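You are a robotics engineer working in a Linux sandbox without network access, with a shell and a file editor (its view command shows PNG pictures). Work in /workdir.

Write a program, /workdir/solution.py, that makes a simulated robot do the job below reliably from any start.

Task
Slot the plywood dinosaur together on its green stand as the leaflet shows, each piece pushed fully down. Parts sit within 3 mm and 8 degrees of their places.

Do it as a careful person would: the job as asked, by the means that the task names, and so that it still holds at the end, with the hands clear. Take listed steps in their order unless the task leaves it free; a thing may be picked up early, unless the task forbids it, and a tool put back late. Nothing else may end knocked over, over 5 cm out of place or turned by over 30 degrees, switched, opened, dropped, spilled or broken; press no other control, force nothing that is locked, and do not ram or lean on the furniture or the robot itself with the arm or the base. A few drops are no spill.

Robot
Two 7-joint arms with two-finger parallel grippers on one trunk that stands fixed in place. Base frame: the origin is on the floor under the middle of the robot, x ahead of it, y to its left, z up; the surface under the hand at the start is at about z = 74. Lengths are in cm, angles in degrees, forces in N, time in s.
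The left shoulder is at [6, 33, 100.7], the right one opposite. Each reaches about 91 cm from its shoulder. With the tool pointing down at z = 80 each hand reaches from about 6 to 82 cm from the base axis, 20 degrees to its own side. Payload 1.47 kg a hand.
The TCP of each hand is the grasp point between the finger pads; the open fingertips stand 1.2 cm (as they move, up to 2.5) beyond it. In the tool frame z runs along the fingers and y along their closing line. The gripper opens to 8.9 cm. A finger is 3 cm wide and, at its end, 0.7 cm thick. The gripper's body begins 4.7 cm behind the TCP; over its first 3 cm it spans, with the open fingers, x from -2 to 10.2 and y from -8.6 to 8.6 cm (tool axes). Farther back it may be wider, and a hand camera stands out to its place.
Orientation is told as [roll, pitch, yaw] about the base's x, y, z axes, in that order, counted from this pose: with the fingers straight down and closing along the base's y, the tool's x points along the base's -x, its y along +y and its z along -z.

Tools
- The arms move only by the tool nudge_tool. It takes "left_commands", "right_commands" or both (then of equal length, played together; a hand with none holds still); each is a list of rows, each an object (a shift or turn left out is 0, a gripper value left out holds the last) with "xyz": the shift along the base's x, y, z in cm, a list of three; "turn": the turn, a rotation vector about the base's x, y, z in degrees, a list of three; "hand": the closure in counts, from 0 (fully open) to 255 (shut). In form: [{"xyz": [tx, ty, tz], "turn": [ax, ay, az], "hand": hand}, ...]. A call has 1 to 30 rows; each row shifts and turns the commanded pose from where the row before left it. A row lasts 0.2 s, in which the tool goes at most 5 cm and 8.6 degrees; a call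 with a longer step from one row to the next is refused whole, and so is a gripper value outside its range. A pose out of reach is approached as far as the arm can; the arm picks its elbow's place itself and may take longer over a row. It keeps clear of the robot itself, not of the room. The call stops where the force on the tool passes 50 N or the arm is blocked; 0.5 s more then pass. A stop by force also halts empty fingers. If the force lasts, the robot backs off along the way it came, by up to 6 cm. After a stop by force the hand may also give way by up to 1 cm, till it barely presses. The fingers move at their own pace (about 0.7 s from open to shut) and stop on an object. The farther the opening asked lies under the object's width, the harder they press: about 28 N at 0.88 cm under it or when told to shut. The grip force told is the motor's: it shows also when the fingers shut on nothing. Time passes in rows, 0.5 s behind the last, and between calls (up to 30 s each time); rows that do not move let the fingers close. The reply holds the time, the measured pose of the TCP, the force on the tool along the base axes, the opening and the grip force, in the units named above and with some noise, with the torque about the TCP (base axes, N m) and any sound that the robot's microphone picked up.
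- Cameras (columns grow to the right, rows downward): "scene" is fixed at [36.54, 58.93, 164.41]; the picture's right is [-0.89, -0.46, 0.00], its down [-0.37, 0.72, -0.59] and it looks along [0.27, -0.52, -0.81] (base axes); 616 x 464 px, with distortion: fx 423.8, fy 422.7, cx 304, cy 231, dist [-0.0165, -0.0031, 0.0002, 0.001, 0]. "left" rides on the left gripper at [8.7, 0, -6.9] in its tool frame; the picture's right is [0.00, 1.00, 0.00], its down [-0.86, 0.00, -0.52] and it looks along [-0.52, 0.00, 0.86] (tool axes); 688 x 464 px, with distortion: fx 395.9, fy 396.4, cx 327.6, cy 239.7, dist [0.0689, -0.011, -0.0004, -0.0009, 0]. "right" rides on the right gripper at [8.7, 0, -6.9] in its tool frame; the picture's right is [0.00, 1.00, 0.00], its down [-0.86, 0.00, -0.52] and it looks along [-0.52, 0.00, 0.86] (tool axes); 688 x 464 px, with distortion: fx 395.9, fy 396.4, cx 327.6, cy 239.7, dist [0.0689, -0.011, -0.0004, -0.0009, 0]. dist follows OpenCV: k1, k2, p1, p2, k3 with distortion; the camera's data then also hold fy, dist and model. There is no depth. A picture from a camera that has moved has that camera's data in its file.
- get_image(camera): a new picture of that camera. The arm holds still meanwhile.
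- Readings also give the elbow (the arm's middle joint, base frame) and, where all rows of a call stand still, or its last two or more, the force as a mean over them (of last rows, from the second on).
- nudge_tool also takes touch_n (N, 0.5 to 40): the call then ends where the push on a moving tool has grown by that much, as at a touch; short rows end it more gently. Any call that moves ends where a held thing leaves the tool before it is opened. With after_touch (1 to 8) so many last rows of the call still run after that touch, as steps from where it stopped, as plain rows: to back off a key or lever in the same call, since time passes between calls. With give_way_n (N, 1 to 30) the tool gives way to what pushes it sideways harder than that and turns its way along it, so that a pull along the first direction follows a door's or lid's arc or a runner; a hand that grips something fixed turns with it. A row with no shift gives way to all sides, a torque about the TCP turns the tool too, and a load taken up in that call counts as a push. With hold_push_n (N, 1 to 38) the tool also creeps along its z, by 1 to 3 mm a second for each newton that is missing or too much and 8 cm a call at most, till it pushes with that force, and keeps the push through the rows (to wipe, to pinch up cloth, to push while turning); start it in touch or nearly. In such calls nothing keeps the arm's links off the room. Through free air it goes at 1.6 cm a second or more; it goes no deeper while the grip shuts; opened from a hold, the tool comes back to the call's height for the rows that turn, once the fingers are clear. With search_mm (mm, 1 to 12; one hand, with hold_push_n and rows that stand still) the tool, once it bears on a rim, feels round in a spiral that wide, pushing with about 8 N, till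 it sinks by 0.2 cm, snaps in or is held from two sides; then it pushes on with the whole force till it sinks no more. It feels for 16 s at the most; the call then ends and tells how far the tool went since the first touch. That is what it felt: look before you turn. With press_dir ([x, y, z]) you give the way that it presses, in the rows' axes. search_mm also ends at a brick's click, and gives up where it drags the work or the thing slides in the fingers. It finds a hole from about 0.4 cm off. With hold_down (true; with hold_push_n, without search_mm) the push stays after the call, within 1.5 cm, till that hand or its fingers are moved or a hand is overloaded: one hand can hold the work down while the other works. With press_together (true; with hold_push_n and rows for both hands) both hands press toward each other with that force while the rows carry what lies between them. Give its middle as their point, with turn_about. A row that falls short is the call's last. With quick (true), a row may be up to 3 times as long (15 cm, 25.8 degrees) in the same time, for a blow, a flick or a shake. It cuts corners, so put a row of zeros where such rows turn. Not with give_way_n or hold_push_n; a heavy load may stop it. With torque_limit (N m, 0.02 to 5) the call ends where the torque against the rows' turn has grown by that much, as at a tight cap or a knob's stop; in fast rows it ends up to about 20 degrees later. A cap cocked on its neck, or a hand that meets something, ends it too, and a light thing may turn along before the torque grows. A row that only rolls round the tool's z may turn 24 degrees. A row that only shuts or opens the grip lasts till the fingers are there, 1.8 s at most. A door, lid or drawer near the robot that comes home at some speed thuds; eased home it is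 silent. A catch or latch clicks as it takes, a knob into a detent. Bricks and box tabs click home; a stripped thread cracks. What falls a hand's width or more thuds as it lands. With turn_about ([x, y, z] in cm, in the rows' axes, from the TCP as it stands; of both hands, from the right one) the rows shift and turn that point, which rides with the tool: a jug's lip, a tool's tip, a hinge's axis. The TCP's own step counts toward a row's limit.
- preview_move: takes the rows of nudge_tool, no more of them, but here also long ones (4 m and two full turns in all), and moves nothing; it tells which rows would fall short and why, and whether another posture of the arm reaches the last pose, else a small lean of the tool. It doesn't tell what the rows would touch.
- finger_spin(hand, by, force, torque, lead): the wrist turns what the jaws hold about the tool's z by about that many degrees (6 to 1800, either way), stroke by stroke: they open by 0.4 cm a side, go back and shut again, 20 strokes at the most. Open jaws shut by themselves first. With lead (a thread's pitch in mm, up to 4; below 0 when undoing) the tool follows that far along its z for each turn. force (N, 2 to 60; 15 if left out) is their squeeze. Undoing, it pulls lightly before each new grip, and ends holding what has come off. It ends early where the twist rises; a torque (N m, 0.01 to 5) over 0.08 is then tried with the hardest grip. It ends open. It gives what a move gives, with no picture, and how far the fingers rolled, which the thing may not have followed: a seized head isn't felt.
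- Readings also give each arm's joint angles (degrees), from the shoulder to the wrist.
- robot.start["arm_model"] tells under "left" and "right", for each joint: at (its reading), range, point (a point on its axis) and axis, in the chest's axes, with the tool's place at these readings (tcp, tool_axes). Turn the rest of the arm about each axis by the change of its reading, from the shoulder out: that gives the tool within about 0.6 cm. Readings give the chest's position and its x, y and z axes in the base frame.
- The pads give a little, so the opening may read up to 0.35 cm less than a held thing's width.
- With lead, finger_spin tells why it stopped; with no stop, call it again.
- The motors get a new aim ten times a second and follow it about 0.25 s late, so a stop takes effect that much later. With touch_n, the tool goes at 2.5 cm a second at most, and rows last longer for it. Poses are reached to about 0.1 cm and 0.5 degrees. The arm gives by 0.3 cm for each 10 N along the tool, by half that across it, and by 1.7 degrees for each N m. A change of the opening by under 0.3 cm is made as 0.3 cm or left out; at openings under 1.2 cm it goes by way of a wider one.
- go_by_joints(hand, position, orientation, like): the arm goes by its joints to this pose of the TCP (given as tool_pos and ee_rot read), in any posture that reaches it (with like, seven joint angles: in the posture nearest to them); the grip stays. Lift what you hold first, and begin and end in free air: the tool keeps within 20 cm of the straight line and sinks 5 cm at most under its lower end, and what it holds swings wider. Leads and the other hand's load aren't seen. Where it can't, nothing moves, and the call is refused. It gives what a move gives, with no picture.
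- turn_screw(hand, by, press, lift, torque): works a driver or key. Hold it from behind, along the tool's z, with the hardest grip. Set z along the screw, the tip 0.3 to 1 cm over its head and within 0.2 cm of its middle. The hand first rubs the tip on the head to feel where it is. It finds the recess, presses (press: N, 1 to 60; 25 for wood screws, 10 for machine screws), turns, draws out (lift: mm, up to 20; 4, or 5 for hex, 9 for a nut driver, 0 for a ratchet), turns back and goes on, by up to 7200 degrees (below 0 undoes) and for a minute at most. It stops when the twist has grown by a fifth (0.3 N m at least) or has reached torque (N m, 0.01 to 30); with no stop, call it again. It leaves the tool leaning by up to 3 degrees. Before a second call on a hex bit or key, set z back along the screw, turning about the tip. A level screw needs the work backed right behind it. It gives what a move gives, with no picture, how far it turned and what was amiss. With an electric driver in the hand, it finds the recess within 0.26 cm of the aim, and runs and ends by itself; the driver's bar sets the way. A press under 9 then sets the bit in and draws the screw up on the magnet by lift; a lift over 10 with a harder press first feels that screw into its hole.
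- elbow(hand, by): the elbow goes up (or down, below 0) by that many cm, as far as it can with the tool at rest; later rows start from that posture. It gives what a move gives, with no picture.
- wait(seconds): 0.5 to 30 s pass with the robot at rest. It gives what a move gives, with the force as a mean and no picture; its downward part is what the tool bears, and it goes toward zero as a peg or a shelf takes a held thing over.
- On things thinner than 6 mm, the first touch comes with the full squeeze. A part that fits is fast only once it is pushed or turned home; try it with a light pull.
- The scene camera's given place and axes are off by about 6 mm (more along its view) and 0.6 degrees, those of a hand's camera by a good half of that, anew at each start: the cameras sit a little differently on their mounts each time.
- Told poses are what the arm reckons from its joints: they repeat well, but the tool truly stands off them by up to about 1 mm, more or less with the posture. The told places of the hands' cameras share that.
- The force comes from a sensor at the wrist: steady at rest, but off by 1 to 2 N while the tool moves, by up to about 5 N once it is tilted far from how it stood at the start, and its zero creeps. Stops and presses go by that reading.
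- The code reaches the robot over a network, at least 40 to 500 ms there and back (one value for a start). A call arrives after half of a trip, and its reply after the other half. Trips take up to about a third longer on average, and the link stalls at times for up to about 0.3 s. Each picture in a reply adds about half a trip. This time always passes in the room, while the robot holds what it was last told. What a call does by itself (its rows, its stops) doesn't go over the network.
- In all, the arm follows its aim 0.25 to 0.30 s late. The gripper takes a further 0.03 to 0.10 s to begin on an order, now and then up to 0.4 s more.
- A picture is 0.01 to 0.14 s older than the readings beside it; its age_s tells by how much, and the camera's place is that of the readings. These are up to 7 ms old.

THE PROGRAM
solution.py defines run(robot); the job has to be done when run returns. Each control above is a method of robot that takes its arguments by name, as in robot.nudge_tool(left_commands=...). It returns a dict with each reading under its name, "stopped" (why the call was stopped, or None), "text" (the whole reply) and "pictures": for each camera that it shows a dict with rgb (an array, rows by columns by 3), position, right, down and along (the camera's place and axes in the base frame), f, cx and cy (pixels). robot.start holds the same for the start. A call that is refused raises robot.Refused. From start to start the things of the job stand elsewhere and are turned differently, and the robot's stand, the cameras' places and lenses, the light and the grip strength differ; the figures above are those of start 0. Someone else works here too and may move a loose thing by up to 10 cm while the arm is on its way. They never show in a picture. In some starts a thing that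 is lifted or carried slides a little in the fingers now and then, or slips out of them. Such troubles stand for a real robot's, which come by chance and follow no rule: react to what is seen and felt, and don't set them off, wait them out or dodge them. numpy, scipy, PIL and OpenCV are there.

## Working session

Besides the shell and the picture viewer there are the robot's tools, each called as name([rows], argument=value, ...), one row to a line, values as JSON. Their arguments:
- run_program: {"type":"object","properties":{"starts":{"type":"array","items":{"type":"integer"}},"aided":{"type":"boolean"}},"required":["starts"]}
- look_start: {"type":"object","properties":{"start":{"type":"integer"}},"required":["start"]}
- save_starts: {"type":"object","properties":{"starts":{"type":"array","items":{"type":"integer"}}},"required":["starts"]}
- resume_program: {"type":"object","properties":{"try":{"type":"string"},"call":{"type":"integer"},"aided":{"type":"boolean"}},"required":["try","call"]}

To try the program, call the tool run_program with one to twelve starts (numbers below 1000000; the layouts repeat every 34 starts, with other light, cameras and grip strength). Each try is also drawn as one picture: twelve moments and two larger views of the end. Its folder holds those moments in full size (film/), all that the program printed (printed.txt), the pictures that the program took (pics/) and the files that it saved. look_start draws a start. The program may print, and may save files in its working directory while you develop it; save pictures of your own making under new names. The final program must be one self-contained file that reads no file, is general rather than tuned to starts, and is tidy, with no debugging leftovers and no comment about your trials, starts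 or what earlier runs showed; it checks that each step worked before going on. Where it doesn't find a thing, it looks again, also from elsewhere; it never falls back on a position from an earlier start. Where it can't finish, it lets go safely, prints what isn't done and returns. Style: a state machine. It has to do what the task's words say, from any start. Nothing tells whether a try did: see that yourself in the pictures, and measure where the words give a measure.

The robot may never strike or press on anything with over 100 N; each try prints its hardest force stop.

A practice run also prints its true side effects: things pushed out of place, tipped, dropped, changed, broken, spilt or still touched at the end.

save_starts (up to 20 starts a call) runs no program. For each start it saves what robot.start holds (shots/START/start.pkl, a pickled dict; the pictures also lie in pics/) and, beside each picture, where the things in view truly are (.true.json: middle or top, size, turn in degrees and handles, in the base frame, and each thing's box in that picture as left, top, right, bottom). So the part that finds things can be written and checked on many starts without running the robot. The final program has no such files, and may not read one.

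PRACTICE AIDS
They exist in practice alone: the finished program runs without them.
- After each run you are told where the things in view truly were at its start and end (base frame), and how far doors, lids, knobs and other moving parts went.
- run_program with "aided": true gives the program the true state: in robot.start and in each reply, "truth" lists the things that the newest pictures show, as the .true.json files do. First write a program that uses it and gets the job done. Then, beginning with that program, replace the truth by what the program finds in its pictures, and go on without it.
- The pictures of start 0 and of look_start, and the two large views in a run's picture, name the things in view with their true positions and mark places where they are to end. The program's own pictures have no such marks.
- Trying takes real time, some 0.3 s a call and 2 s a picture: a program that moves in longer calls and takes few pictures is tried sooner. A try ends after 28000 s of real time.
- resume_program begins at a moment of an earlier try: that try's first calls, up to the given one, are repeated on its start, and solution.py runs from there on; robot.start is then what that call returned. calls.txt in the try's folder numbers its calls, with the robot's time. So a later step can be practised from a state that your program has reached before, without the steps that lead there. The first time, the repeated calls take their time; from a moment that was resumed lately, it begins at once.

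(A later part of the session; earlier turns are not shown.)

```bash
cd /workdir && cat src/40_arm* src/50_scene*
```

```text
# ---------------------------------------------------------------- the arms

DOWN = turn("y", 180)
TIP = 2.5
FULL_OPENING = 8.9
WRIST_BEHIND, WRIST_ASIDE, LONGEST_STRETCH = 24.7, 7.6, 63.3
ROW_CM, ROW_DEGREES, ROWS_A_CALL = 4.0, 8.0, 30
FINEST_SHIFT, FINEST_TURN = 0.1, 0.5

# The hand: fingers as seen along the tool's x (from the pad's lower edge), the rest as seen along its y.
ALONG_X = pose(rot=[[0, 0, 1], [1, 0, 0], [0, 1, 0]])
FINGER = [Shape([[(0, 0), (0.72, 0), (0.72, -4), (0, -4)]], -1.6, 1.6, None),
          Shape([[(0.7, -1.3), (1.45, -1.3), (1.45, -4), (0.7, -4)]], -0.9, 0.9, None),
          Shape([[(0, -3.9), (1.7, -3.9), (3.5, -5.7), (4.4, -8), (4.4, -10), (0, -10)]], -1.9, 1.9, None, 0.5)]
PALM = [Shape([[(-2, -4.7), (2, -4.7), (4.5, -9), (4.5, -28), (-6.5, -28), (-6.5, -11), (-2, -7.7)]], -5, 5, None, 0.6),
        Shape([[(7, -7.5), (10.2, -5.6), (12, -8.7), (4, -17), (4, -12)]], -2, 2, None, 0.6)]
# The wrist as seen along its axis, with x up the forearm.
WRIST = Shape([arc((0, 0), (4.3, 4.3), 90, 270, 7) + [(16, -4.3), (16, 4.3)]], -9.3, 9.3, None, 1.0)


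def tip_length(opening):
    """How far the fingertips stand beyond the TCP."""
    return TIP - 5.5 + math.sqrt(5.5 ** 2 - (opening / 2 - 0.85) ** 2)


def finger_bodies(T, opening):
    return [Body(shape, Link(T @ turn("z", side) @ shift(0, opening / 2, tip_length(opening)) @ ALONG_X))
            for side in (0, 180) for shape in FINGER]


def hand_bodies(T, opening):
    return finger_bodies(T, opening) + [Body(shape, Link(T @ UPRIGHT)) for shape in PALM]


def clamped(T):
    """A piece's pose in the tool's frame once the pads have pressed it flat between them."""
    normal = np.array([0, math.copysign(1, T[1, 2]), 0])
    across = T[:3, 0] * (1, 0, 1) / math.hypot(T[0, 0], T[2, 0])
    return pose(T[:3, 3] * (1, 0, 1), np.column_stack([across, np.cross(normal, across), normal]))


def pointing_down(T):
    """The nearest tool pose with the fingers straight down."""
    level = T @ DOWN
    return shift(*T[:3, 3]) @ turn("z", bearing((level[0, 0] + level[1, 1], level[1, 0] - level[0, 1]))) @ DOWN


def camera_pose(picture):
    u, _, vt = np.linalg.svd(np.array([picture["right"], picture["down"], picture["along"]]).T)
    return pose(picture["position"], u @ vt)


def colour_cast(rgb):
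    """The colour that the camera gives to grey, from the table and the other pale things."""
    pixels = np.asarray(rgb, float)[::4, ::4].reshape(-1, 3) + 1
    cast = np.ones(3)
    for most in (0.3, 0.15):
        even = pixels / cast
        pale = pixels[(even.min(1) > (1 - most) * even.max(1)) & (even.max(1) > np.percentile(even.max(1), 25))]
        if len(pale) > 200:
            cast = np.median(pale / pale.mean(1, keepdims=True), 0)
    return cast


class Trouble(Exception):
    """A step did not go as it should."""


class Arm:
    """One arm with its gripper and camera."""

    def __init__(self, robot, side):
        self.robot, self.side = robot, side
        self.sign = 1 if side == "left" else -1
        start = robot.start
        chest = pose(start["chest position"], np.array(start["chest axes"]).T)
        self.shoulder = apply(chest, start["arm_model"][side]["point"][0])
        self.link = Link(np.eye(4))
        self.other, self.holding = None, False
        self._read(start)
        picture = start["pictures"][side]
        self.white = colour_cast(picture["rgb"])
        self.mounts = [inverse(self.T) @ camera_pose(picture)]
        self.mount = self.mounts[0]
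        self.mount_error = Link(np.eye(4), (0.25,) * 6)

    @property
    def T(self):
        return self.link.T

    def _read(self, reply):
        def value(name):
            return reply[f"{self.side}_{name}"]
        attitude = Rotation.from_euler("xyz", value("ee_rot"), degrees=True).as_matrix()
        self.link.reset(pose(value("tool_pos"), attitude) @ DOWN, (0,) * 6)
        self.opening, self.joints = value("grip_width"), value("joint angles")

    def _call(self, tool, **arguments):
        """Runs one of the robot's moves and checks that neither hand has lost its piece; False if it was stopped."""
        reply = tool(**arguments)
        self._read(reply)
        for arm in (self, self.other):
            has_left = all(words in str(reply["stopped"]) for words in (f"{arm.side} hand", "left the tool"))
            if arm.holding and (has_left or reply[f"{arm.side}_grip_width"] < PLY / 2):
                arm.holding = False
                arm._read(reply)
                raise Trouble(f"the piece slipped out of the {arm.side} hand")
        return not reply["stopped"]

    # Seeing

    def look(self):
        picture = self.robot.get_image(camera=self.side)["pictures"][self.side]
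        camera = camera_pose(picture)
        self.mounts.append(inverse(self.T) @ camera)
        mounts = np.array(self.mounts)
        self.mount = pose(mounts[:, :3, 3].mean(0), Rotation.from_matrix(mounts[:, :3, :3]).mean().as_matrix())
        self.link.reset(camera @ inverse(self.mount), (0,) * 6)
        return View(picture, (Link(camera, (0.06,) * 6), self.mount_error), self.white,
                    finger_bodies(self.T, self.opening))

    def sighting(self, point, distance, heading, tilt):
        """The tool pose at which the camera looks at the point. Tilt leans the tool away from the camera's side."""
        T = turn("z", heading) @ turn("y", tilt) @ DOWN
        return shift(*(point - apply(T @ self.mount, (0, 0, distance)))) @ T

    # Reaching

    def stretch(self, T):
        """From the shoulder to the wrist (cm), and how far the last joint is off its middle (degrees)."""
        to_wrist = (0, 0, -WRIST_BEHIND) - apply(inverse(T), self.shoulder)
        return math.hypot(math.hypot(*to_wrist[:2]) - WRIST_ASIDE, to_wrist[2]), bearing(to_wrist)

    def reaches(self, T, spare=0):
        length, roll = self.stretch(T)
        return 25 < length < LONGEST_STRETCH - spare and abs(roll) < 145

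    def strain(self, T):
        length, roll = max(self.stretch(T), self.stretch(shift(z=6) @ T))
        return (max(0, length - 56) / 6) ** 2 + max(0, length - 61.5) ** 2 + (roll / 120) ** 2

    def is_wound_up(self):
        return max(abs(angle) for angle in self.joints[0:5:2]) > 120 or abs(self.joints[6]) > 165

    def wrist(self, T):
        """The body of the wrist, with the tool at T."""
        joint = T @ turn("z", self.stretch(T)[1]) @ shift(-WRIST_ASIDE, 0, -WRIST_BEHIND) @ UPRIGHT
        return Body(WRIST, Link(joint @ turn("z", bearing(apply(inverse(joint), self.shoulder + (0, 0, 40))))))

    def bodies(self, T, opening):
        return hand_bodies(T, opening) + [self.wrist(T)]

    def outline(self, T):
        """Points along the middle of the hand, its camera and the forearm, with the tool at T."""
        hand = apply(T, [(0, 0, 0), (0, 0, -8), (9, 0, -8), (0, 0, -16), (0, 0, -WRIST_BEHIND)])
        return np.vstack([hand, np.linspace(hand[-1], self.shoulder + (0, 0, 29), 8)])

    def room(self, T):
        """How far this arm's middle line, with the tool at T, is from that of the other arm."""
        return np.linalg.norm(self.outline(T)[:, None] - self.other.outline(self.other.T), axis=-1).min()

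    def way(self, start, target):
        """Poses on the straight way between two poses, turning the way round that the last joint allows."""
        def heading(T):
            about = bearing(apply(T, (0, 0, -WRIST_BEHIND)) - self.shoulder) + 180 + self.stretch(T)[1]
            return about + wrap(bearing(-pointing_down(T)[:, 0]) - about)
        first, last = heading(start), heading(target)
        lean, end = (turn("z", -first) @ start)[:3, :3], (turn("z", -last) @ target)[:3, :3]
        swing = rot_vector(end @ lean.T)
        count = 2 + int(max(gap(start, target)[0] / 2, abs(last - first) / 5, np.linalg.norm(swing) / 0.1))
        return [shift(*(start[:3, 3] + t * (target - start)[:3, 3])) @ turn("z", first + t * (last - first))
                @ pose(rot=rot_matrix(t * swing) @ lean) for t in np.linspace(0, 1, count)]

    # Moving

    def nudge(self, rows, **options):
        return self._call(self.robot.nudge_tool, **{f"{self.side}_commands": rows}, **options)

    def _rows(self, poses, step, step_degrees):
        poses = [self.T, *poses]
        gaps = np.array([gap(a, b) for a, b in zip(poses, poses[1:])]) / (step, step_degrees)
        marks = np.append(0, np.cumsum(gaps.max(1) + 1e-6))
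        stops = np.linspace(0, marks[-1], math.ceil(marks[-1]) + 1)
        places = np.stack([np.interp(stops, marks, [T[axis, 3] for T in poses]) for axis in range(3)], 1)
        attitudes = Slerp(marks, Rotation.from_matrix([T[:3, :3] for T in poses]))(stops)
        turns = (attitudes[1:] * attitudes[:-1].inv()).as_rotvec(degrees=True)
        return [{"xyz": xyz.tolist(), "turn": by.tolist()} for xyz, by in zip(np.diff(places, axis=0), turns)]

    def _preview(self, rows):
        return self.robot.preview_move(**{f"{self.side}_commands": rows[:ROWS_A_CALL]})["text"]

    def can_follow(self, poses):
        return "fall short" not in self._preview(self._rows(poses, 2 * ROW_CM, 2 * ROW_DEGREES))

    def has_posture_for(self, T):
        return "no clear posture" not in self._preview(self._rows([T], 2 * ROW_CM, 2 * ROW_DEGREES))

    def move(self, *poses, step=ROW_CM, **options):
        """Goes through the poses; False where a call was stopped."""
        rows = self._rows(poses, step, ROW_DEGREES)
        return all(self.nudge(rows[i:i + ROWS_A_CALL], **options) for i in range(0, len(rows), ROWS_A_CALL))

    def move_by_joints(self, T):
        """Goes to the pose, with the elbow up and no joint wound up if there is a way; False where there is none."""
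        length, roll = self.stretch(T)
        easy = np.array([-self.sign * bearing(apply(T, (0, 0, -WRIST_BEHIND)) - self.shoulder), 2 * length - 90, 0,
                         215 - 2.4 * length, 0, 70, self.sign * roll])
        attitude = Rotation.from_matrix((T @ DOWN)[:3, :3]).as_euler("xyz", degrees=True)
        for like in np.linspace(easy, self.joints, 3):
            with contextlib.suppress(self.robot.Refused):
                return self._call(self.robot.go_by_joints, hand=self.side, position=T[:3, 3].tolist(),
                                  orientation=attitude.tolist(), like=like.tolist())
        return False

    def settle(self, target, point):
        """Takes out what is left of the error in the pose, most exactly for a point of the tool's frame."""
        for turning in (True, True, False, False, False):
            by = np.degrees(rot_vector(target[:3, :3] @ self.T[:3, :3].T))
            by *= turning * (np.abs(by) > 0.6 * FINEST_TURN)
            off = (target - self.T)[:3, 3] if by.any() else apply(target, point) - apply(self.T, point)
            off *= np.abs(off) > np.array([0.55, 0.55, 1.5]) * FINEST_SHIFT
            if by.any() or off.any():
                self.nudge([{"xyz": np.clip(off, -1, 1).tolist(), "turn": np.clip(by, -3, 3).tolist()}])

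    def rise(self, by, **options):
        return self.move(shift(z=by) @ self.T, **options)

    def advance(self, by, **options):
        return self.move(self.T @ shift(z=by), **options)

    def push_down(self, height, force):
        """Pushes down past that height, for as long as the tool sinks. Tells how far above the height it stays."""
        before = math.inf
        while height < self.T[2, 3] < before - 0.3:
            before = self.T[2, 3]
            self.rise(height - 1.25 - before, step=0.3, touch_n=force)
        return self.T[2, 3] - height

    # Gripping

    def set_opening(self, opening):
        if abs(opening - self.opening) > 0.2:
            self.nudge([{"hand": round(float(np.interp(opening, (0, 0.4, 1.6, FULL_OPENING), (255, 240, 209, 0))))}])

    def grasp(self, width):
        """Shuts the fingers; False unless they stop on something of about that width."""
        self.set_opening(0)
        self.holding = abs(self.opening - width) < 0.4 * width
        return self.holding

    def holds_faces(self):
        return self.opening < 1.4 * PLY

    def let_go(self, opening):
        self.holding = False
        self.set_opening(opening)


# ---------------------------------------------------------------- what is where

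MAP_CELL = 0.5
MAP_X, MAP_Y = np.arange(15, 120, MAP_CELL), np.arange(-70, 105, MAP_CELL)

# How far a piece may be off its nominal pose: along and about its own x, y and z.
IN_GROOVE = (0.4, 0.02, 0.05, 1.0, 0.3, 0.05)
IN_HAND = (0.3, 0.3, 0.03, 0.3, 0.3, 3.0)
IN_PLACE = (0.03, 0.05, 0.03, 0.3, 0.2, 0.2)
IN_SLOT = (0.03, 0.5, 0.03, 0.3, 0.2, 0.2)
AT_REST = (0.15, 0.15, 0.15, 0.7, 0.7, 0.7)
LOOSE = (0.5, 0.5, 0.5, 8, 8, 8)
# How far a piece may be from its seat and still count as in it.
HOME = 0.25
# Bounds on the share of a thing's outline that the pictures bear out.
FOUND, AGREES, MISSING = 0.55, 0.45, 0.3


def map_cells(points):
    return tuple(np.clip(np.rint((points[..., axis] - marks[0]) / MAP_CELL), 0, len(marks) - 1).astype(int)
                 for axis, marks in ((1, MAP_Y), (0, MAP_X)))


class TableMap:
    """The views' colours, laid onto a level plane."""

    def __init__(self, views, z, bodies=()):
        points = grid(MAP_X, MAP_Y, z)
        self.views = [(view, view.project(points)) for view in views]
        self.seen = []
        for view, pixels in self.views:
            seen = view.shows(pixels)
            seen[seen] = view.unhidden(points[seen], bodies, 0.3)
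            steepness = (view.T[2, 3] - z) / np.linalg.norm(view.T[:3, 3] - points, axis=-1)
            self.seen.append(seen * steepness ** 6)

    def mean(self, measure):
        """For each cell, the mean over the views of measure(view, pixels); zero where no view shows it."""
        total = sum(seen * measure(view, pixels) for (view, pixels), seen in zip(self.views, self.seen))
        return np.float32(total / (sum(self.seen) + 0.01))

    def matches(self, colours, distance, radius, yaws, count):
        """Where an outline (given by its distance function) is best filled by the colours and not overrun.
        Pale colours count less, as shadows take on the tint of the room."""
        def strength(view, pixels):
            rgb = view.sample(view.rgb, pixels) + 1
            saturation = 1 - rgb.min(-1) / rgb.max(-1)
            return np.max([view.match(colour, pixels) for colour in colours], 0) * np.clip((saturation - 0.28) / 0.27, 0, 1)

        has, lacks = self.mean(strength), self.mean(lambda *where: 1 - strength(*where))
        steps = np.arange(-round(radius / MAP_CELL), round(radius / MAP_CELL) + 1) * MAP_CELL
        around = grid(steps, steps, 0)
        scores = []
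        for yaw in yaws:
            outside = distance(apply(turn("z", -yaw), around))
            inner, ring = outside < -0.1, (outside > 0.4) & (outside < 2.5)
            scores.append(sum(cv2.filter2D(image, -1, np.float32(area / area.sum()), borderType=cv2.BORDER_CONSTANT)
                              for image, area in ((has, inner), (lacks, ring))) - 1)
        best, which = np.max(scores, 0), np.argmax(scores, 0)
        for _ in range(count):
            row, column = np.unravel_index(best.argmax(), best.shape)
            yield MAP_X[column], MAP_Y[row], yaws[which[row, column]]
            cv2.circle(best, (int(column), int(row)), round(2.5 / MAP_CELL), -1, -1)
            best -= 0.1 * (np.hypot(MAP_X - MAP_X[column], (MAP_Y - MAP_Y[row])[:, None]) < 10)


class Scene:
    """The bases and the pieces, kept up to date from pictures."""

    def __init__(self):
        self.bases, self.pieces = make_bases(), make_pieces()
        self.stand = self.bases[0]
        self.table, self.leaflet = Base("table", None, np.eye(4)), make_leaflet()
        self.backdrop = {}
        self.backbone = next(piece for piece in self.pieces if piece.name == "backbone")

    def bodies(self, without=()):
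        known = [base for base in (*self.bases, self.leaflet) if base.found]
        known += [piece for piece in self.pieces if piece.holder]
        return [body for body in known if body not in without]

    def group(self, base):
        return [base] + [piece for piece in self.pieces if piece.holder is base]

    def loose(self):
        return self.group(self.table)[1:]

    def unmounted(self):
        return [piece for piece in self.pieces if piece.holder is not self.stand]

    def note_found(self, piece, T):
        """Books a piece that was found at T as mounted, as standing in a groove or as lying loose."""
        for way in piece.turns:
            off, askew = gap(T @ way, self.as_mounted(piece).T)
            if off < HOME and askew < 4:
                return piece.attach(self.stand, piece.goal, IN_PLACE)
        for base, seat in self.parking_places(piece):
            aside = apply(inverse(base.link.T @ seat), T[:3, 3])[0]
            for way in piece.turns:
                off, askew = gap(T @ way, base.link.T @ seat @ shift(aside))
                if off < HOME and askew < 4 and abs(aside) < 3.5:
                    return piece.attach(base, seat @ shift(aside), IN_GROOVE)
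        return piece.attach(self.table, T, AT_REST)

    def stroke(self, piece, holder):
        """How far the piece goes down from the mouth of its slot or groove."""
        return piece.stroke if holder is self.stand else holder.size[2] - GROOVE_FLOOR

    def as_mounted(self, piece):
        return Body(piece.shape, self.stand.link, Link(piece.goal))

    def note_backdrop(self, views):
        """Notes where on the table's plane the room has a piece's colour: floor, wall, leaflet, the table itself."""
        table = TableMap(views, TABLE_Z, self.bodies())
        for colour in {piece.shape.colour for piece in self.pieces}:
            lacks = table.mean(lambda view, pixels: 1 - view.match(colour, pixels))
            self.backdrop[colour] = cv2.erode(lacks, np.ones((3, 3))) < 0.5

    def shots(self, views, bodies):
        return [(view, bodies, self.bodies(without=bodies)) for view in views]

    def agreement(self, views, *bodies):
        return agreement(self.shots(views, bodies))

    def refit(self, views, base, held=None):
        """Fits a base, its pieces and a held piece anew, as the first view's hand reckons places.
        Tells how well the base and its pieces agree with the views."""
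        base.put(*base.place, doubt=0.5)
        bodies = self.group(base) + [held] * bool(held)
        cameras = [view.chain[0] for view in views[1:]]
        fit(self.shots(views, bodies), cameras + [body.link for body in (base, held) if body], (10, 6, 3))
        fit(self.shots(views, bodies), cameras + [body.link for body in bodies], (3, 2))
        shots = self.shots(views, self.group(base))
        return min(agreement(shots), *(agreement_along(shots, base.link.T[:3, axis]) for axis in (0, 1)))

    def refit_piece(self, views, piece):
        """Fits one piece anew, as the first view's hand reckons places. Tells how well it agrees with the views."""
        fit(self.shots(views, [piece]), [piece.link, *(view.chain[0] for view in views[1:])], (10, 6, 3, 2))
        return self.agreement(views, piece)

    def stands_proud(self, views, piece):
        """Measures whether a mounted piece is not fully down."""
        link = Link(piece.goal, IN_SLOT)
        body = Body(piece.shape, self.stand.link, link)
        fit([(view, [body], self.bodies(without=[piece])) for view in views], [link], (8, 5, 3, 2))
        return link.T[2, 3] - piece.goal[2, 3] > HOME

    def forget_missing(self, views, pieces):
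        """Books the pieces that the views don't show in their places as lost, and returns them."""
        missing = [piece for piece in pieces if piece.holder and self.agreement(views, piece) < MISSING
                   or piece.holder is self.stand and self.stands_proud(views, piece)]
        for piece in missing:
            piece.lose()
        return missing

    def find_in_hand(self, views, piece):
        """Fits a held piece, which may have slid or turned between the pads. Tells how far a point of it has moved."""
        arm, before = piece.holder, piece.T
        sigma = IN_HAND if arm.holds_faces() else LOOSE
        for _ in range(3):
            piece.attach(arm, piece.link.T, sigma)
            score = self.refit_piece(views, piece)
        if min(self.agreement([view], piece) for view in views) < 0.7:
            other_score, T = Search(self, views, piece).in_hand(sigma)
            if other_score > max(score, AGREES) + 0.1:
                piece.attach(arm, inverse(arm.T) @ T, sigma)
        piece.attach(arm, clamped(piece.link.T) if arm.holds_faces() else piece.link.T, sigma)
        return np.linalg.norm(apply(piece.T - before, piece.shape.points), axis=1).max()

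    def find_base(self, views, base):
        """Searches the whole table for a base, with the pieces that it is known to hold."""
        length, width, height = base.size
        colours = set(COLOURS) - {"white", "stand", "green"} if base.name == "block" else [base.shape.colour]
        twins = [other for other in self.bases if other is not base and other.found and other.name == base.name]
        before, tried = base.place, []
        for x, y, yaw in TableMap(views, TABLE_Z + height).matches(
                colours, lambda p: (np.abs(p[..., :2]) - (length / 2, width / 2)).max(-1),
                math.hypot(length, width) / 2 + 3, np.arange(0, 180, 3), 12):
            if any(math.dist((x, y), twin.place[:2]) < width - 2 for twin in twins):
                continue
            nearest = [min(views, key=lambda view: np.abs(view.project((x, y, TABLE_Z)) / view.size - 0.5).max())]
            for end in (0, 180):
                base.put(x, y, yaw + end, doubt=1)
                fit(self.shots(nearest, self.group(base)), [base.link], (10, 6, 3, 2))
                if base is not self.stand or self.head_mark_lead(views) > 0:
                    tried.append((self.agreement(nearest, *self.group(base)), base.place))
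        score, place = max(tried + [(AGREES, before)])
        base.put(*place, doubt=0.5)
        base.found = base.found or score > AGREES
        return score > AGREES

    def pin_down(self, views, base):
        """Fits a base from several places around the supposed one, as a shadow or a groove can pass for its edge."""
        supposed, (_, _, yaw), options = base.link.T, base.place, []
        for offset in ((0, 0), (0, 1.3), (0, -1.3), (1.3, 0), (-1.3, 0), (3.5, 0), (-3.5, 0)):
            base.put(*apply(supposed, (*offset, 0))[:2], yaw, doubt=1)
            fit(self.shots(views, self.group(base)), [base.link], (8, 4, 2))
            options.append((self.agreement(views, *self.group(base)), base.place))
        base.put(*max(options)[1], doubt=0.5)

    def find_leaflet(self, views):
        """Finds the leaflet by the step from bright to dark all round its front, in the view that looks farthest ahead."""
        leaflet = self.leaflet
        if leaflet.found and self.agreement(views, leaflet) > MISSING:
            return
        view = max(views, key=lambda view: apply(view.T, (0, 0, 50))[0])
        corners = apply(CROSSWISE, [(*leaflet.shape.loops[0][i], z * leaflet.shape.high[2])
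                                    for i, z in ((1, -1), (0, -1), (0, 1), (1, 1))])
        rim = np.vstack([np.linspace(a, b, 12) for a, b in zip(corners, corners[1:])])
        inward = 0.04 * (corners.mean(0) - rim)
        places = grid(MAP_X[::2], MAP_Y[::2], TABLE_Z).reshape(-1, 1, 3)
        paleness = np.log(view.rgb.min(2) + 5)
        options = []
        for yaw in range(40, 141, 2):
            inner, outer = (view.project(places + apply(turn("z", yaw), rim + side * inward)) for side in (1, -1))
            steps = np.clip(view.sample(paleness, inner) - view.sample(paleness, outer), -0.25, 0.25)
            scores = (steps * view.shows(outer)).sum(1)
            options.append((scores.max(), (*places[scores.argmax(), 0, :2], yaw)))
        leaflet.put(*max(options)[1], doubt=1)
        fit(self.shots([view], [leaflet]), [leaflet.link], (4, 2))
        leaflet.found = self.agreement([view], leaflet) > MISSING

    def head_mark_lead(self, views):
        """How much more white print the stand shows at its head end than at its tail end."""
        patch = grid(np.arange(8.5, 15, 0.1), np.arange(-1.5, 1.5, 0.1), self.stand.size[2])
        print_at = {0: [0], 180: [0]}
        for view, end in itertools.product(views, print_at):
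            points = apply(self.stand.T @ turn("z", end), patch).reshape(-1, 3)
            pixels = view.project(points)
            seen = view.shows(pixels) & view.unhidden(points, self.bodies(without=[self.stand]), 0.3)
            if seen.mean() > 0.3:
                print_at[end].append(1 - view.match("stand", pixels[None, seen]).mean())
        return max(print_at[180]) - max(print_at[0])

    def find_stored(self, views, piece):
        """Finds in which groove the piece stands."""
        options = []
        for base, seat in self.parking_places(piece):
            piece.attach(base, seat, IN_GROOVE)
            fit(self.shots(views, [piece]), [piece.link], (5, 2))
            options.append((self.agreement(views, piece), base, piece.link.T))
        score, base, T = best_of(options)
        piece.attach(base, T, IN_GROOVE)
        if score < AGREES:
            piece.lose()

    def parking_places(self, piece):
        """The free seats that the grooves offer to the piece."""
        for base in self.bases:
            if base.name == "batten" or piece is not self.backbone:
                offsets = range(-14, 15, 7) if base.name == "batten" and piece is not self.backbone else [0]
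                for groove, offset, way in itertools.product(base.grooves, offsets, piece.faces):
                    if all(abs((inverse(groove) @ other.link.T)[2, 3]) > 1
                           for other in self.group(base)[1:] if other is not piece):
                        yield base, groove @ way @ shift(offset - piece.shape.middle[0])
```

```bash
cd /workdir && cat src/55* src/58* src/60*
```

```text
# ---------------------------------------------------------------- finding a piece in any pose

class Traces:
    """What one view says about a missing piece, ray by ray: for it where its colour shows and nothing
    known accounts for that, against it where another colour shows."""

    FOCAL, FAR = 160, 150

    def __init__(self, view, colour, bodies, backdrop):
        self.half = (view.size / view.focal * self.FOCAL / 2).astype(int)
        self.from_base = inverse(view.T)
        eye = view.T[:3, 3]
        ends = apply(view.T, grid(*(np.arange(-n, n + 1) / self.FOCAL for n in self.half), 1) * self.FAR)
        pixels = view.project(ends)
        to_table = (eye[2] - TABLE_Z) / np.maximum(eye[2] - ends[..., 2], 1e-3)
        bodies = [*bodies, *view.blinds]
        cuts = np.array([body.shape.cuts(apply(inverse(body.T), ends.reshape(-1, 3)), apply(inverse(body.T), eye), 0.1)
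                         .reshape(to_table.shape) for body in bodies] + [to_table])
        self.depth = np.float32(cuts.min(0) * self.FAR + 1) * view.shows(pixels)
        self.depth[[0, -1]] = self.depth[:, [0, -1]] = 0

        match, rgb = view.match(colour, pixels), view.sample(view.rgb, pixels) + 1
        brightness = rgb.sum(-1)
        tint = rgb / brightness[..., None]
        brighter = brightness * cv2.blur(match, (61, 61)) / (cv2.blur(match * brightness, (61, 61)) + 1)
        foremost = cuts.argmin(0)
        known = backdrop[map_cells(eye + (ends - eye) * to_table[..., None])] & (foremost == len(bodies))
        known = known * np.clip((1.5 - brighter) / 0.25, 0, 1)
        for i, body in enumerate(bodies):
            covered = foremost == i
            likeness = 1
            if body.shape.colour:
                own = tint[covered & (view.match(body.shape.colour, pixels) > 0.5)]
                likeness = len(own) and np.clip(2 - np.linalg.norm(tint - np.median(own, 0), axis=-1) / 0.035, 0, 1)
            known = np.maximum(known, likeness * cv2.dilate(np.uint8(covered), np.ones((3, 3))))
        mismatch = 1 - np.maximum(match, 0.8 * view.match(colour, pixels, IN_SHADE))
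        self.evidence = cv2.medianBlur(np.float32(match * (1 - known)), 3) - 0.7 * mismatch
        self.view, self.match, self.shade = view, match * (brightness > np.median(brightness) / 2), np.log(brightness)
        self.blur(0.5)

    def blur(self, rays):
        self.blurred = cv2.GaussianBlur(self.evidence, (0, 0), rays)

    def _rays(self, poses, points):
        """The ray of each point in each pose, and its weight: none if hidden, most on a near face that looks this way."""
        local = np.float32(self.from_base @ poses)
        x, y, z = (local[:, axis, :3] @ np.float32(points.T) + local[:, axis, 3:] for axis in range(3))
        z = np.maximum(z, 1)
        column, row = (np.clip(u * self.FOCAL / z + n + 0.5, 0, 2 * n).astype(int) for u, n in zip((x, y), self.half))
        sight = np.stack([x.mean(1), y.mean(1), z.mean(1)], 1)
        far = np.linalg.norm(sight, axis=1)
        size = (0.25 + 0.75 * np.abs(np.sum(sight * local[:, :3, 2], 1)) / far) * (36 / np.maximum(far, 30)) ** 2
        return (row, column), size[:, None] * (z < self.depth[row, column])

    def votes(self, poses, points):
        """For each pose, the mean evidence at the piece's points."""
        rays, weights = self._rays(poses, points)
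        return (self.blurred[rays] * weights).mean(1)

    def steps(self, poses, within, without):
        """For each pose, how much of the outline has a step in brightness across it."""
        (inner, weights), (outer, outer_weights) = self._rays(poses, within), self._rays(poses, without)
        steps = np.minimum(np.abs(self.shade[inner] - self.shade[outer]) / 0.12, 1)
        return (steps * self.match[inner] * np.minimum(weights, outer_weights)).mean(1)


class Search:
    """Tries a swarm of poses against the views, and lets the best of them improve by small random changes."""

    def __init__(self, scene, views, piece):
        self.scene, self.piece, shape = scene, piece, piece.shape
        self.others = scene.bodies(without=[piece])
        self.traces = [Traces(view, shape.colour, self.others, scene.backdrop[shape.colour]) for view in views]
        self.points = shape.inner_points(math.sqrt(shape.area / 70), 0.1)
        rim, outward = (array[::round(shape.radius / 2)] for array in shape.rim())
        self.within, self.without = rim - 0.35 * outward, rim + 0.5 * outward
        self.random = np.random.default_rng(0)

    def scores(self, poses):
        heights = poses[:, 2, :3] @ self.points.T + poses[:, 2, 3:]
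        return (sum(traces.votes(poses, self.points) + 0.5 * traces.steps(poses, self.within, self.without)
                    for traces in self.traces) - np.maximum(TABLE_Z - heights, 0).mean(1))

    def spots(self, near):
        """Groups of places at which several views show the piece's colour, the most promising first."""
        places = np.vstack([grid(MAP_X[::2], MAP_Y[::2], TABLE_Z + z).reshape(-1, 3) for z in np.arange(0.4, 22, 1.2)])
        support = sum(traces.votes(poses_at(places), np.zeros((1, 3))) for traces in self.traces)
        support /= 1 + (np.linalg.norm((places - near)[:, :2], axis=1) / 20) ** 2
        for _ in range(6):
            around = np.linalg.norm(places - places[support.argmax()], axis=1) < self.piece.shape.radius + 3
            yield places[around][np.argsort(-support[around])[:round(4 * self.piece.shape.area)]]
            support[around] = -1

    def seeds(self, places, count):
        """Random poses that each cover one of the places."""
        attitudes = Rotation.from_quat(self.random.normal(size=(count, 4)))
        return poses_at(self.random.choice(places, count) - attitudes.apply(self.random.choice(self.points, count)),
                        attitudes)

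    def on_edge(self, places, count):
        """Random poses in which the piece stands on the table on one of its long sides, at one of the places."""
        hull = cv2.convexHull(np.float32(self.piece.shape.loops[0]))[:, 0]
        stances = [UPRIGHT @ turn("z", -bearing(b - a)) @ shift(*-a)
                   for a, b in zip(hull, np.roll(hull, -1, 0)) if math.dist(a, b) > 2]
        stances = [pose(apply(T, point) * (-1, 0, 0)) @ T for T in stances for point in self.points]
        feet = (self.random.choice(places, count) + self.random.normal(0, 0.5, (count, 3))) * (1, 1, 0) + (0, 0, TABLE_Z)
        headings = Rotation.from_rotvec(self.random.random((count, 1)) * (0, 0, math.tau))
        return poses_at(feet, headings) @ self.random.choice(stances, count)

    def varied(self, poses, sigma, reach, tries):
        """For each pose, some that lie within about `reach` of it, in the proportions of sigma."""
        shape = self.piece.shape
        levers = np.linalg.norm(self.points.std(0) * (1 - np.eye(3)), axis=1)
        steps = self.random.normal(size=(len(poses), tries, 6)) * np.linspace(0, reach, tries)[:, None]
        shifts, turns = np.split(steps.reshape(-1, 6) * sigma, 2, axis=1)
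        turns = Rotation.from_rotvec(turns / max(sigma[3:]) / levers)
        changes = poses_at(shifts / max(sigma[:3]) + shape.middle - turns.apply(shape.middle), turns)
        return poses[:, None] @ changes.reshape(-1, tries, 4, 4)

    def best_distinct(self, poses, count):
        poses = poses[np.argsort(-self.scores(poses))[:5 * count]]
        marks = np.array([[apply(T @ way, self.points[::6]) for way in self.piece.turns] for T in poses])
        kept = []
        for i in range(len(poses)):
            if np.linalg.norm(marks[kept] - marks[i, 0], axis=-1).mean(-1).min(initial=9) > 0.8:
                kept.append(i)
        return poses[kept[:count]]

    def fitted(self, T, sigma):
        """How well the edges agree with the pictures once the pose is fitted to them, and that pose."""
        body = Body(self.piece.shape, Link(T, sigma))
        shots = [(traces.view, [body], self.others) for traces in self.traces]
        fit(shots, list(body.chain), (8, 5, 3, 2))
        inside = np.any([other.shape.holds(apply(inverse(other.T) @ body.T, self.points)) for other in self.others], 0)
        return agreement(shots) * (1 - inside.mean()) * min(1, self.scores(body.T[None])[0] / 0.3), body.T

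    def outcomes(self, poses, sigma):
        for count, blur, reach in ((300, 3, 1.5), (100, 2, 1.0), (40, 1.2, 0.5), (20, 0.7, 0.25)):
            for traces in self.traces:
                traces.blur(blur)
            poses = self.best_distinct(poses, count)
            for _ in range(8):
                trials = self.varied(poses, sigma, reach, 24)
                poses = trials[np.arange(len(poses)), self.scores(np.vstack(trials)).reshape(len(poses), -1).argmax(1)]
        return [self.fitted(T, sigma) for T in self.best_distinct(poses, 8)]

    def on_table(self, near):
        """The best outcome for a piece that stands in a groove or slot, or lies anywhere."""
        piece, every = self.piece, self.traces
        standing = np.array([base.link.T @ seat @ shift(aside) for base, seat in self.scene.parking_places(piece)
                             for aside in np.arange(-5, 5, 0.25)] + [self.scene.as_mounted(piece).T])
        options = [self.fitted(T, IN_GROOVE) for T in self.best_distinct(standing, round(piece.shape.radius))]
        for places in self.spots(near):
            if best_of(options)[0] > 0.85:
                break
            self.traces = sorted(every, key=lambda traces: traces.view.distance(places[0]))[:8]
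            options += self.outcomes(self.seeds(places, 30000), LOOSE)
            options += [self.fitted(T, LOOSE) for T in self.best_distinct(self.on_edge(places, 30000), 12)]
        return best_of(options)

    def in_hand(self, sigma):
        """The best outcome for a held piece that has slid, or has turned about the line between the pads."""
        pinch = self.piece.holder.T @ shift(z=TIP - 0.5)
        turned = np.array([pinch @ turn("y", angle) @ inverse(pinch) @ self.piece.T for angle in range(-70, 71, 2)])
        return best_of(self.outcomes(np.vstack(self.varied(turned, sigma, 2, 200)), sigma))


# ---------------------------------------------------------------- grips

APPROACH_OPENING, RELEASE_OPENING = 1.6, 1.25
HALF_PAD = 1.1

# T is the tool's pose in the piece's frame; the fingers come with the opening and stop at the width.
Grip = namedtuple("Grip", "cost T width opening", defaults=(PLY, APPROACH_OPENING))


def top_grips(piece):
    """Ways to hold a piece by its faces in the middle of its top."""
    asides = {"backbone": (0, -2.8, 2.8), "horns": (-0.8, 0.8)}.get(piece.name, (0, -0.7, 0.7))
    for way, tilt, less, aside in itertools.product((np.eye(4), FLIP), range(-20, 51, 5), (0, 0.3, 0.6, 0.8, 1), asides):
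        cost = (abs(tilt - 10) / 15) ** 2 + 3 * less + 1.5 * bool(aside)
        pinch = shift(aside, piece.shape.high[1] - piece.bite + less + 1)
        yield Grip(cost, pinch @ way @ turn("z", tilt) @ UPRIGHT @ shift(z=1 - TIP))


def face_grips(piece):
    """Ways to hold a piece by its faces from any side: best where much is pinched, near its middle."""
    inner = piece.shape.inner_points(0.25, 0)
    for angle in range(0, 360, 15):
        points = apply(turn("z", -angle), inner)
        for aside, bite in itertools.product(np.arange(points[:, 0].min(), points[:, 0].max(), 0.8), (3.2, 2.0)):
            strip = points[np.abs(points[:, 0] - aside) < HALF_PAD]
            tip = strip[:, 1].max() - bite
            pinched = strip[strip[:, 1] > tip]
            area = piece.shape.area * len(pinched) / len(points)
            if area > 1.5:
                cost = 8 / area + math.dist(pinched.mean(0), points.mean(0)) / 3
                for way in (np.eye(4), FLIP):
                    yield Grip(cost, turn("z", angle) @ shift(aside, tip) @ way @ UPRIGHT @ shift(z=-TIP))


def edge_grips(piece):
    """Ways to pinch a lying piece between two opposite edges, with the fingers' ends or with their corners."""
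    points, normals = piece.shape.rim()
    middle = piece.shape.inner_points(0.25, 0).mean(0)
    for point, normal in zip(points, normals):
        widths = np.linalg.norm(points - point, axis=1) + 1e-9
        axes = (points - point) / widths[:, None]
        squareness = np.minimum(-axes @ normal, np.sum(axes * normals, 1)) * (widths > 1) * (widths < FULL_OPENING - 0.8)
        best = squareness.argmax()
        slant, width, axis = math.degrees(math.acos(min(1, squareness[best]))), widths[best], axes[best]
        if slant > 22:
            continue
        cost = (slant / 7) ** 2 + abs(np.cross(middle - point, axis)[2]) / 3 + max(0, width - 7) + 1 / width
        between = pose(point + axis * width / 2) @ turn("z", bearing(axis) - 90)
        for face, end, side, (tilt, aside) in itertools.product(
                (np.eye(4), FLIP), (0, 180), (1, -1), ((0, 0.2), (0, 1.1), (20, 1.4), (35, 1.5), (50, 1.5))):
            T = (between @ face @ turn("z", end) @ shift(z=PLY / 2) @ turn("y", -side * tilt)
                 @ shift(-side * aside, 0, -tip_length(width)))
            yield Grip(cost + tilt / 40, T, width, min(width + 1.2, FULL_OPENING))


def presses(piece):
    """Ways to bring the shut fingers' corners just over a face of a lying piece: best near its middle."""
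    spots = piece.shape.inner_points(math.sqrt(piece.shape.area / 25), 0.6)
    for spot, face, angle, tilt in itertools.product(spots, (np.eye(4), FLIP), range(0, 360, 20), range(-63, 64, 14)):
        T = (pose(spot) @ face @ turn("z", angle) @ shift(z=-PLY / 2 - 0.5) @ turn("y", -tilt)
             @ shift(-math.copysign(1.5, tilt), 0, -TIP))
        yield Grip(math.dist(spot, spots.mean(0)), T, 0, 0)


def is_from_above(grip):
    """Whether a piece held so can be stood upright."""
    return abs(grip.T[2, 1]) > 0.95 and grip.T[1, 2] < -0.55


def is_centred(grip, piece):
    """Whether a piece held so can be pushed into its slot without turning in the fingers."""
    return is_from_above(grip) and abs(apply(grip.T, (0, 0, TIP - 1))[0]) < max(1.2, piece.shape.radius / 5)


# ---------------------------------------------------------------- planning

HEADROOM, LEEWAY, SAG, STANDOFF, HOVER = 3.0, 2.0, 6.0, 5.0, 3.0
RELAY_COST = 2.5
HAND_CLOUD = np.vstack([apply(body.T, body.shape.points[::4]) for body in hand_bodies(np.eye(4), APPROACH_OPENING)])
WRIST_CLOUD = WRIST.wall_points(LEEWAY)

# The seat is the piece's pose in the holder's frame.
Plan = namedtuple("Plan", "cost piece arm grip holder seat")


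def is_clear(these, those, margin):
    """Whether two sets of bodies are more than the margin apart."""
    those = [(body.shape, inverse(body.T)) for body in those]
    for body in these:
        a, T = body.shape, body.T
        for b, to_b in those:
            a_in_b = to_b @ T
            if b.box_distance(apply(a_in_b, a.middle)) < a.radius + margin and (
                    b.is_near(apply(a_in_b, a.points), margin) or a.is_near(apply(inverse(a_in_b), b.points), margin)):
                return False
    return True


def swept(bodies, distances, direction=(0, 0, 1)):
    return [Body(body.shape, Link(pose(np.multiply(direction, by)) @ body.T)) for by in distances for body in bodies]


class Planner:
    """Finds grips and ways for one piece, or for an empty hand, among all the other things."""

    def __init__(self, scene, arms, piece=None):
        self.scene, self.arms, self.piece = scene, arms, piece
        self.obstacles = scene.bodies(without=[piece, *(other for other in scene.pieces if other.holder in arms)])
        heights = np.full((len(MAP_Y), len(MAP_X)), TABLE_Z + scene.stand.size[2], np.float32)
        self.tallest = heights.max()
        for body in self.obstacles:
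            points = apply(body.T, body.shape.wall_points(LEEWAY))
            np.maximum.at(heights, map_cells(points), points[:, 2])
            if body is not scene.leaflet:
                self.tallest = max(self.tallest, points[:, 2].max())
        self.heights = cv2.dilate(heights, np.ones((2 * round(LEEWAY / MAP_CELL) + 1,) * 2))

    # Ways

    def _cloud(self, grip):
        if grip is None:
            return HAND_CLOUD
        return np.vstack([HAND_CLOUD, apply(inverse(grip.T), self.piece.shape.points[::3])])

    def route(self, arm, start, target, grip=None):
        """Poses from over the start to over the target, clear of what stands below; None if there is no such way.
        A piece is carried low. An empty hand stays over the tallest piece where it reaches that high."""
        cloud, way = self._cloud(grip), arm.way(start, target)
        clouds = (np.vstack([apply(T, cloud), apply(arm.wrist(T).T, WRIST_CLOUD)]) for T in way)
        needs = np.array([(self.heights[map_cells(points)] - points[:, 2]).max() for points in clouds])
        needs = cv2.dilate(needs[None], np.ones((1, 3)))[0]
        needs = np.minimum(np.maximum.accumulate(needs), np.maximum.accumulate(needs[::-1])[::-1])
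        poses = []
        for T, need in zip(way, needs):
            wish = need if grip else max(need, self.tallest - apply(T, cloud)[:, 2].min())
            lifts = np.maximum(np.linspace(wish + HEADROOM, need + HEADROOM / 3, 8), 0)
            poses.append(next(filter(arm.reaches, (shift(z=lift) @ T for lift in lifts)), None))
            if poses[-1] is None:
                return None
        return poses

    def lift_for_swing(self, T, grip=None):
        """How much higher the tool has to be to begin or end a move by joints."""
        return max(0, self.tallest + SAG - apply(T, self._cloud(grip))[:, 2].min())

    def aloft(self, arm, T, grip=None):
        T = shift(z=self.lift_for_swing(T, grip)) @ T
        inward = (arm.shoulder - T[:3, 3]) * (1, 1, 0)
        nearer = (pose(inward * share) @ T for share in np.arange(0, 0.5, 0.01))
        return next((T for T in nearer if arm.stretch(T)[0] < LONGEST_STRETCH - 1), T)

    def clear_spots(self):
        """Points of the table between the bases, those first that are farthest from everything."""
        taken = np.vstack([apply(body.T, body.shape.points[::5]) for body in self.obstacles])
        spots = np.vstack([np.linspace(a.link.T[:3, 3], b.link.T[:3, 3], 20)
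                           for a, b in itertools.combinations(self.scene.bases, 2)])
        return spots[np.argsort(-np.linalg.norm((spots[:, None] - taken)[..., :2], axis=-1).min(1))]

    # Standing a piece in a slot or groove

    def is_free(self, arm, T, opening):
        """Whether the hand can come straight down to the pose T, and leave it."""
        return is_clear(swept(arm.bodies(T, opening), (0, 1.5, 3.5)), self.obstacles, 0.2)

    def transfer(self, holds, source, holder, seat):
        """The best of the holds (arm and grip) to bring the piece to its seat with.
        Source is the pose at which the piece has to be picked up first, if it has to."""
        def ends(plan):
            return [T @ plan.grip.T for T in (source, holder.link.T @ plan.seat) if T is not None]

        plans = [Plan(grip.cost, self.piece, arm, grip, holder, seat @ way) for arm, grip in holds for way in self.piece.turns]
        plans = [plan._replace(cost=plan.cost + sum(map(plan.arm.strain, ends(plan))))
                 for plan in plans if all(map(plan.arm.reaches, ends(plan)))]
        for plan in by_cost(plans):
            *starts, end = ends(plan)
            hover = shift(z=self.scene.stroke(self.piece, holder) + HOVER + 0.5) @ end
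            if (self.is_free(plan.arm, end, RELEASE_OPENING) and self.route(plan.arm, ends(plan)[0], hover, plan.grip)
                    and all(self.is_free(plan.arm, T, APPROACH_OPENING) for T in starts)):
                return plan
        return None

    def top_holds(self):
        return list(itertools.product(self.arms, top_grips(self.piece)))

    def direct(self, holds, source=None):
        holds = [(arm, grip) for arm, grip in holds if is_centred(grip, self.piece)]
        return self.transfer(holds, source, self.scene.stand, self.piece.goal)

    def relay(self, holds, source=None):
        """A way to stand the piece in a free groove, from which it can go onto the dinosaur."""
        holds = [(arm, grip) for arm, grip in holds if is_from_above(grip)]
        options = []
        for base, seat in self.scene.parking_places(self.piece):
            T = base.link.T @ seat
            way_in = swept([Body(self.piece.shape, Link(T))], (2, 6, 10))
            if holds and is_clear(way_in, self.obstacles, 0.5) and not self.is_under_backbone(T, margin=1.2):
                first = self.transfer(holds, source, base, seat)
                second = first and self.direct(self.top_holds(), T)
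                if second:
                    options.append(first._replace(cost=first.cost + second.cost + RELAY_COST))
        return next(iter(by_cost(options)), None)

    def easiest(self, holds, source=None):
        """The direct way, unless a relay is much easier on the arms."""
        direct = self.direct(holds, source)
        relay = None if direct and direct.cost < 2 * RELAY_COST else self.relay(holds, source)
        return next(iter(by_cost(filter(None, (direct, relay)))), None)

    def is_under_backbone(self, T, margin):
        """Whether the piece, standing at T, could not be lifted out past the mounted backbone."""
        fingers = finger_bodies(T @ by_cost(top_grips(self.piece))[0].T, APPROACH_OPENING)
        way_out = swept([Body(self.piece.shape, Link(T))], (0, 4, 8)) + fingers
        return not is_clear(way_out, [self.scene.as_mounted(self.scene.backbone)], margin)

    # Taking up a loose piece and passing it to the other hand

    def rescues(self, tried):
        """Arm, grip and the way out for the piece as it lies, the best first."""
        for arm, grip in self._approaches({top_grips: 0, face_grips: 1, edge_grips: 3}, tried):
            way_out = self._way_out(arm, grip)
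            if way_out is not None:
                yield arm, grip, way_out

    def drags(self, tried):
        """Arm, press and a level shift that slides the piece to where it can be taken up, the shortest first.
        A piece that leans on something may be drawn past it, as it will tip over."""
        piece = self.piece
        corners = np.vstack([apply(body.T, body.shape.points[::5]) for body in (*self.scene.bases, piece)])
        safe_ground = cv2.convexHull(np.float32(corners[:, :2]))
        holds = list(itertools.islice(self._approaches({presses: 0}, tried), 40))
        there = copy.copy(self)
        there.piece = copy.copy(piece)
        for margin in [-0.15] + [-0.8] * bool(abs(piece.T[2, 2]) < 0.99):
            for length, heading in itertools.product((5, 9, 14, 20), range(0, 360, 20)):
                direction, steps = turn("z", heading)[:3, 0], np.arange(length) + 1
                there.piece.attach(piece.holder, pose(direction * length) @ piece.T, AT_REST)
                if (cv2.pointPolygonTest(safe_ground, there.piece.middle[:2].tolist(), False) < 0
                        or not is_clear(swept([piece], steps, direction), self.obstacles, margin)):
                    continue
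                ways = [(arm, grip) for arm, grip in holds if arm.reaches(there.piece.T @ grip.T) and is_clear(
                    swept(arm.bodies(piece.T @ grip.T @ shift(z=0.5), 0), steps, direction), self.obstacles, 0.1)]
                if ways and len(list(itertools.islice(there.rescues([]), 6))) == 6:
                    yield from ((arm, grip, direction * length) for arm, grip in ways if there._can_get_at(arm, grip))

    def _approaches(self, kinds, tried):
        """Arm and grip that get at the piece, from kinds of grips with their costs; last those near what was tried."""
        piece, options = self.piece, []
        knob = (0, piece.shape.high[1] - 1, 0)
        farthest = max(apply(body.T, body.shape.points)[:, 0].max() for body in self.scene.bodies())
        for grips, extra in kinds.items():
            for grip in grips(piece):
                T = piece.T @ grip.T
                lean = math.degrees(math.acos(np.clip(-T[2, 2], -1, 1)))
                for arm in self.arms:
                    if lean < 65 and arm.reaches(T, spare=0.5):
                        camera = apply(T, (11, 0, -7))
                        beyond_known = max(0, camera[0] - farthest - (camera[2] - TABLE_Z) / 3)
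                        on_knob = not is_centred(grip, piece) and math.dist(apply(grip.T, (0, 0, TIP)), knob) < 3.5
                        repeats = sum(off < 2 and askew < 30 for off, askew in (gap(T, other) for other in tried))
                        cost = grip.cost + extra + (lean / 35) ** 2 + arm.strain(T) + beyond_known / 2
                        options.append((cost + 2 * on_knob + 3 * repeats, arm, grip))
        return ((arm, grip) for _, arm, grip in by_cost(options) if self._can_get_at(arm, grip))

    def _can_get_at(self, arm, grip):
        T = self.piece.T @ grip.T @ shift(z=tip_length(grip.width) - tip_length(grip.opening))
        hand, before = arm.bodies(T @ shift(z=-0.4), grip.opening), T @ shift(z=-STANDOFF)
        way_in = swept(hand, (0, 2), -T[:3, 2]) + swept(arm.bodies(before, grip.opening), (0, 3, 7))
        return (min(apply(body.T, body.shape.points)[:, 2].min() for body in hand) > TABLE_Z + 0.1
                and is_clear(hand_bodies(T, grip.opening), [self.piece], 0.3)
                and is_clear(way_in, self.obstacles, 0.15) and self.route(arm, before, before))

    def _way_out(self, arm, grip):
        """A shift that frees the piece from whatever it lies under or sticks in, so that it can be raised."""
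        T = self.piece.T @ grip.T
        back, upward = -T[:3, 2], np.array([0, 0, 1])
        own_top = [(self.piece.T[:3, 1], 4)] * bool(self.piece.T[2, 1] > 0.6)
        sideways = [(turn("z", bearing(back) + angle)[:3, 0] + 0.3 * upward, length)
                    for length in (5, 10) for angle in (0, 45, -45, 90, -90, 135, -135, 180)]
        off_the_ends = [(self.scene.stand.T[:3, 0] * end, length) for length in (8, 14) for end in (1, -1)]
        moving = [self.piece, *arm.bodies(T, grip.width)]
        for direction, length in [*own_top, (upward, 3), (back, 5), *sideways, *off_the_ends]:
            out = pose(direction * length) @ T
            way = swept(moving, np.arange(1, length), direction) + swept(swept(moving, [length], direction), range(0, 14, 2))
            if arm.reaches(out) and is_clear(way, self.obstacles, -0.15) and self.route(arm, out, out, grip):
                return direction * length
        return None

    def second_grip(self, giver, taker):
        """How the other hand takes the held piece: so that it can stand it up, or else so that its top is free."""
        piece = self.piece
        there = hand_bodies(giver.T, giver.opening) + swept(hand_bodies(giver.T, giver.opening + 1), (0, 3), -giver.T[:3, 2])

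        def fits(grip):
            T = piece.T @ grip.T
            return is_clear(swept(hand_bodies(T, grip.opening + 0.6), (0, 2, 5), -T[:3, 2]), there, 0.4)

        for grips in (top_grips, face_grips):
            holds = [(taker, grip) for grip in by_cost(filter(is_from_above, grips(piece)))[:300] if fits(grip)]
            plan = self.direct(holds) or self.relay(holds)
            if plan:
                return plan.grip
        top = hand_bodies(by_cost(top_grips(piece))[0].T, APPROACH_OPENING)
        return next((grip for grip in by_cost(face_grips(piece))
                     if abs(grip.T[1, 2]) < 0.6 and is_clear(hand_bodies(grip.T, grip.opening), top, 0.6) and fits(grip)), None)

    def meetings(self, giver, taker, grip):
        """Poses of the piece, high over the table, at which both hands reach it with ease."""
        held = Grip(0, inverse(self.piece.link.T))
        between = (giver.shoulder + taker.shoulder) / 2
        place = shift(between[0] + 48, between[1] + 4, TABLE_Z)
        options = []
        for attitude in Rotation.from_quat(np.random.default_rng(0).normal(size=(3000, 4))).as_matrix():
            T = place @ pose(rot=attitude) @ pose(-self.piece.shape.middle)
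            cost = sum(3 * math.dist((T @ hold.T)[:3, 2], (0.3, -0.65 * arm.sign, -0.7)) ** 2
                       for arm, hold in ((giver, held), (taker, grip)))
            options.append((cost, T))
        meetings = []
        for cost, T in by_cost(options)[:150]:
            T = shift(z=max(self.lift_for_swing(T @ hold.T, hold) for hold in (held, grip))) @ T
            if giver.reaches(T @ held.T, 2) and all(taker.reaches(T @ grip.T @ shift(z=z), 2) for z in (0, -12)):
                meetings.append((cost + giver.strain(T @ held.T) + taker.strain(T @ grip.T), T))
        return [T for _, T in by_cost(meetings)]
```

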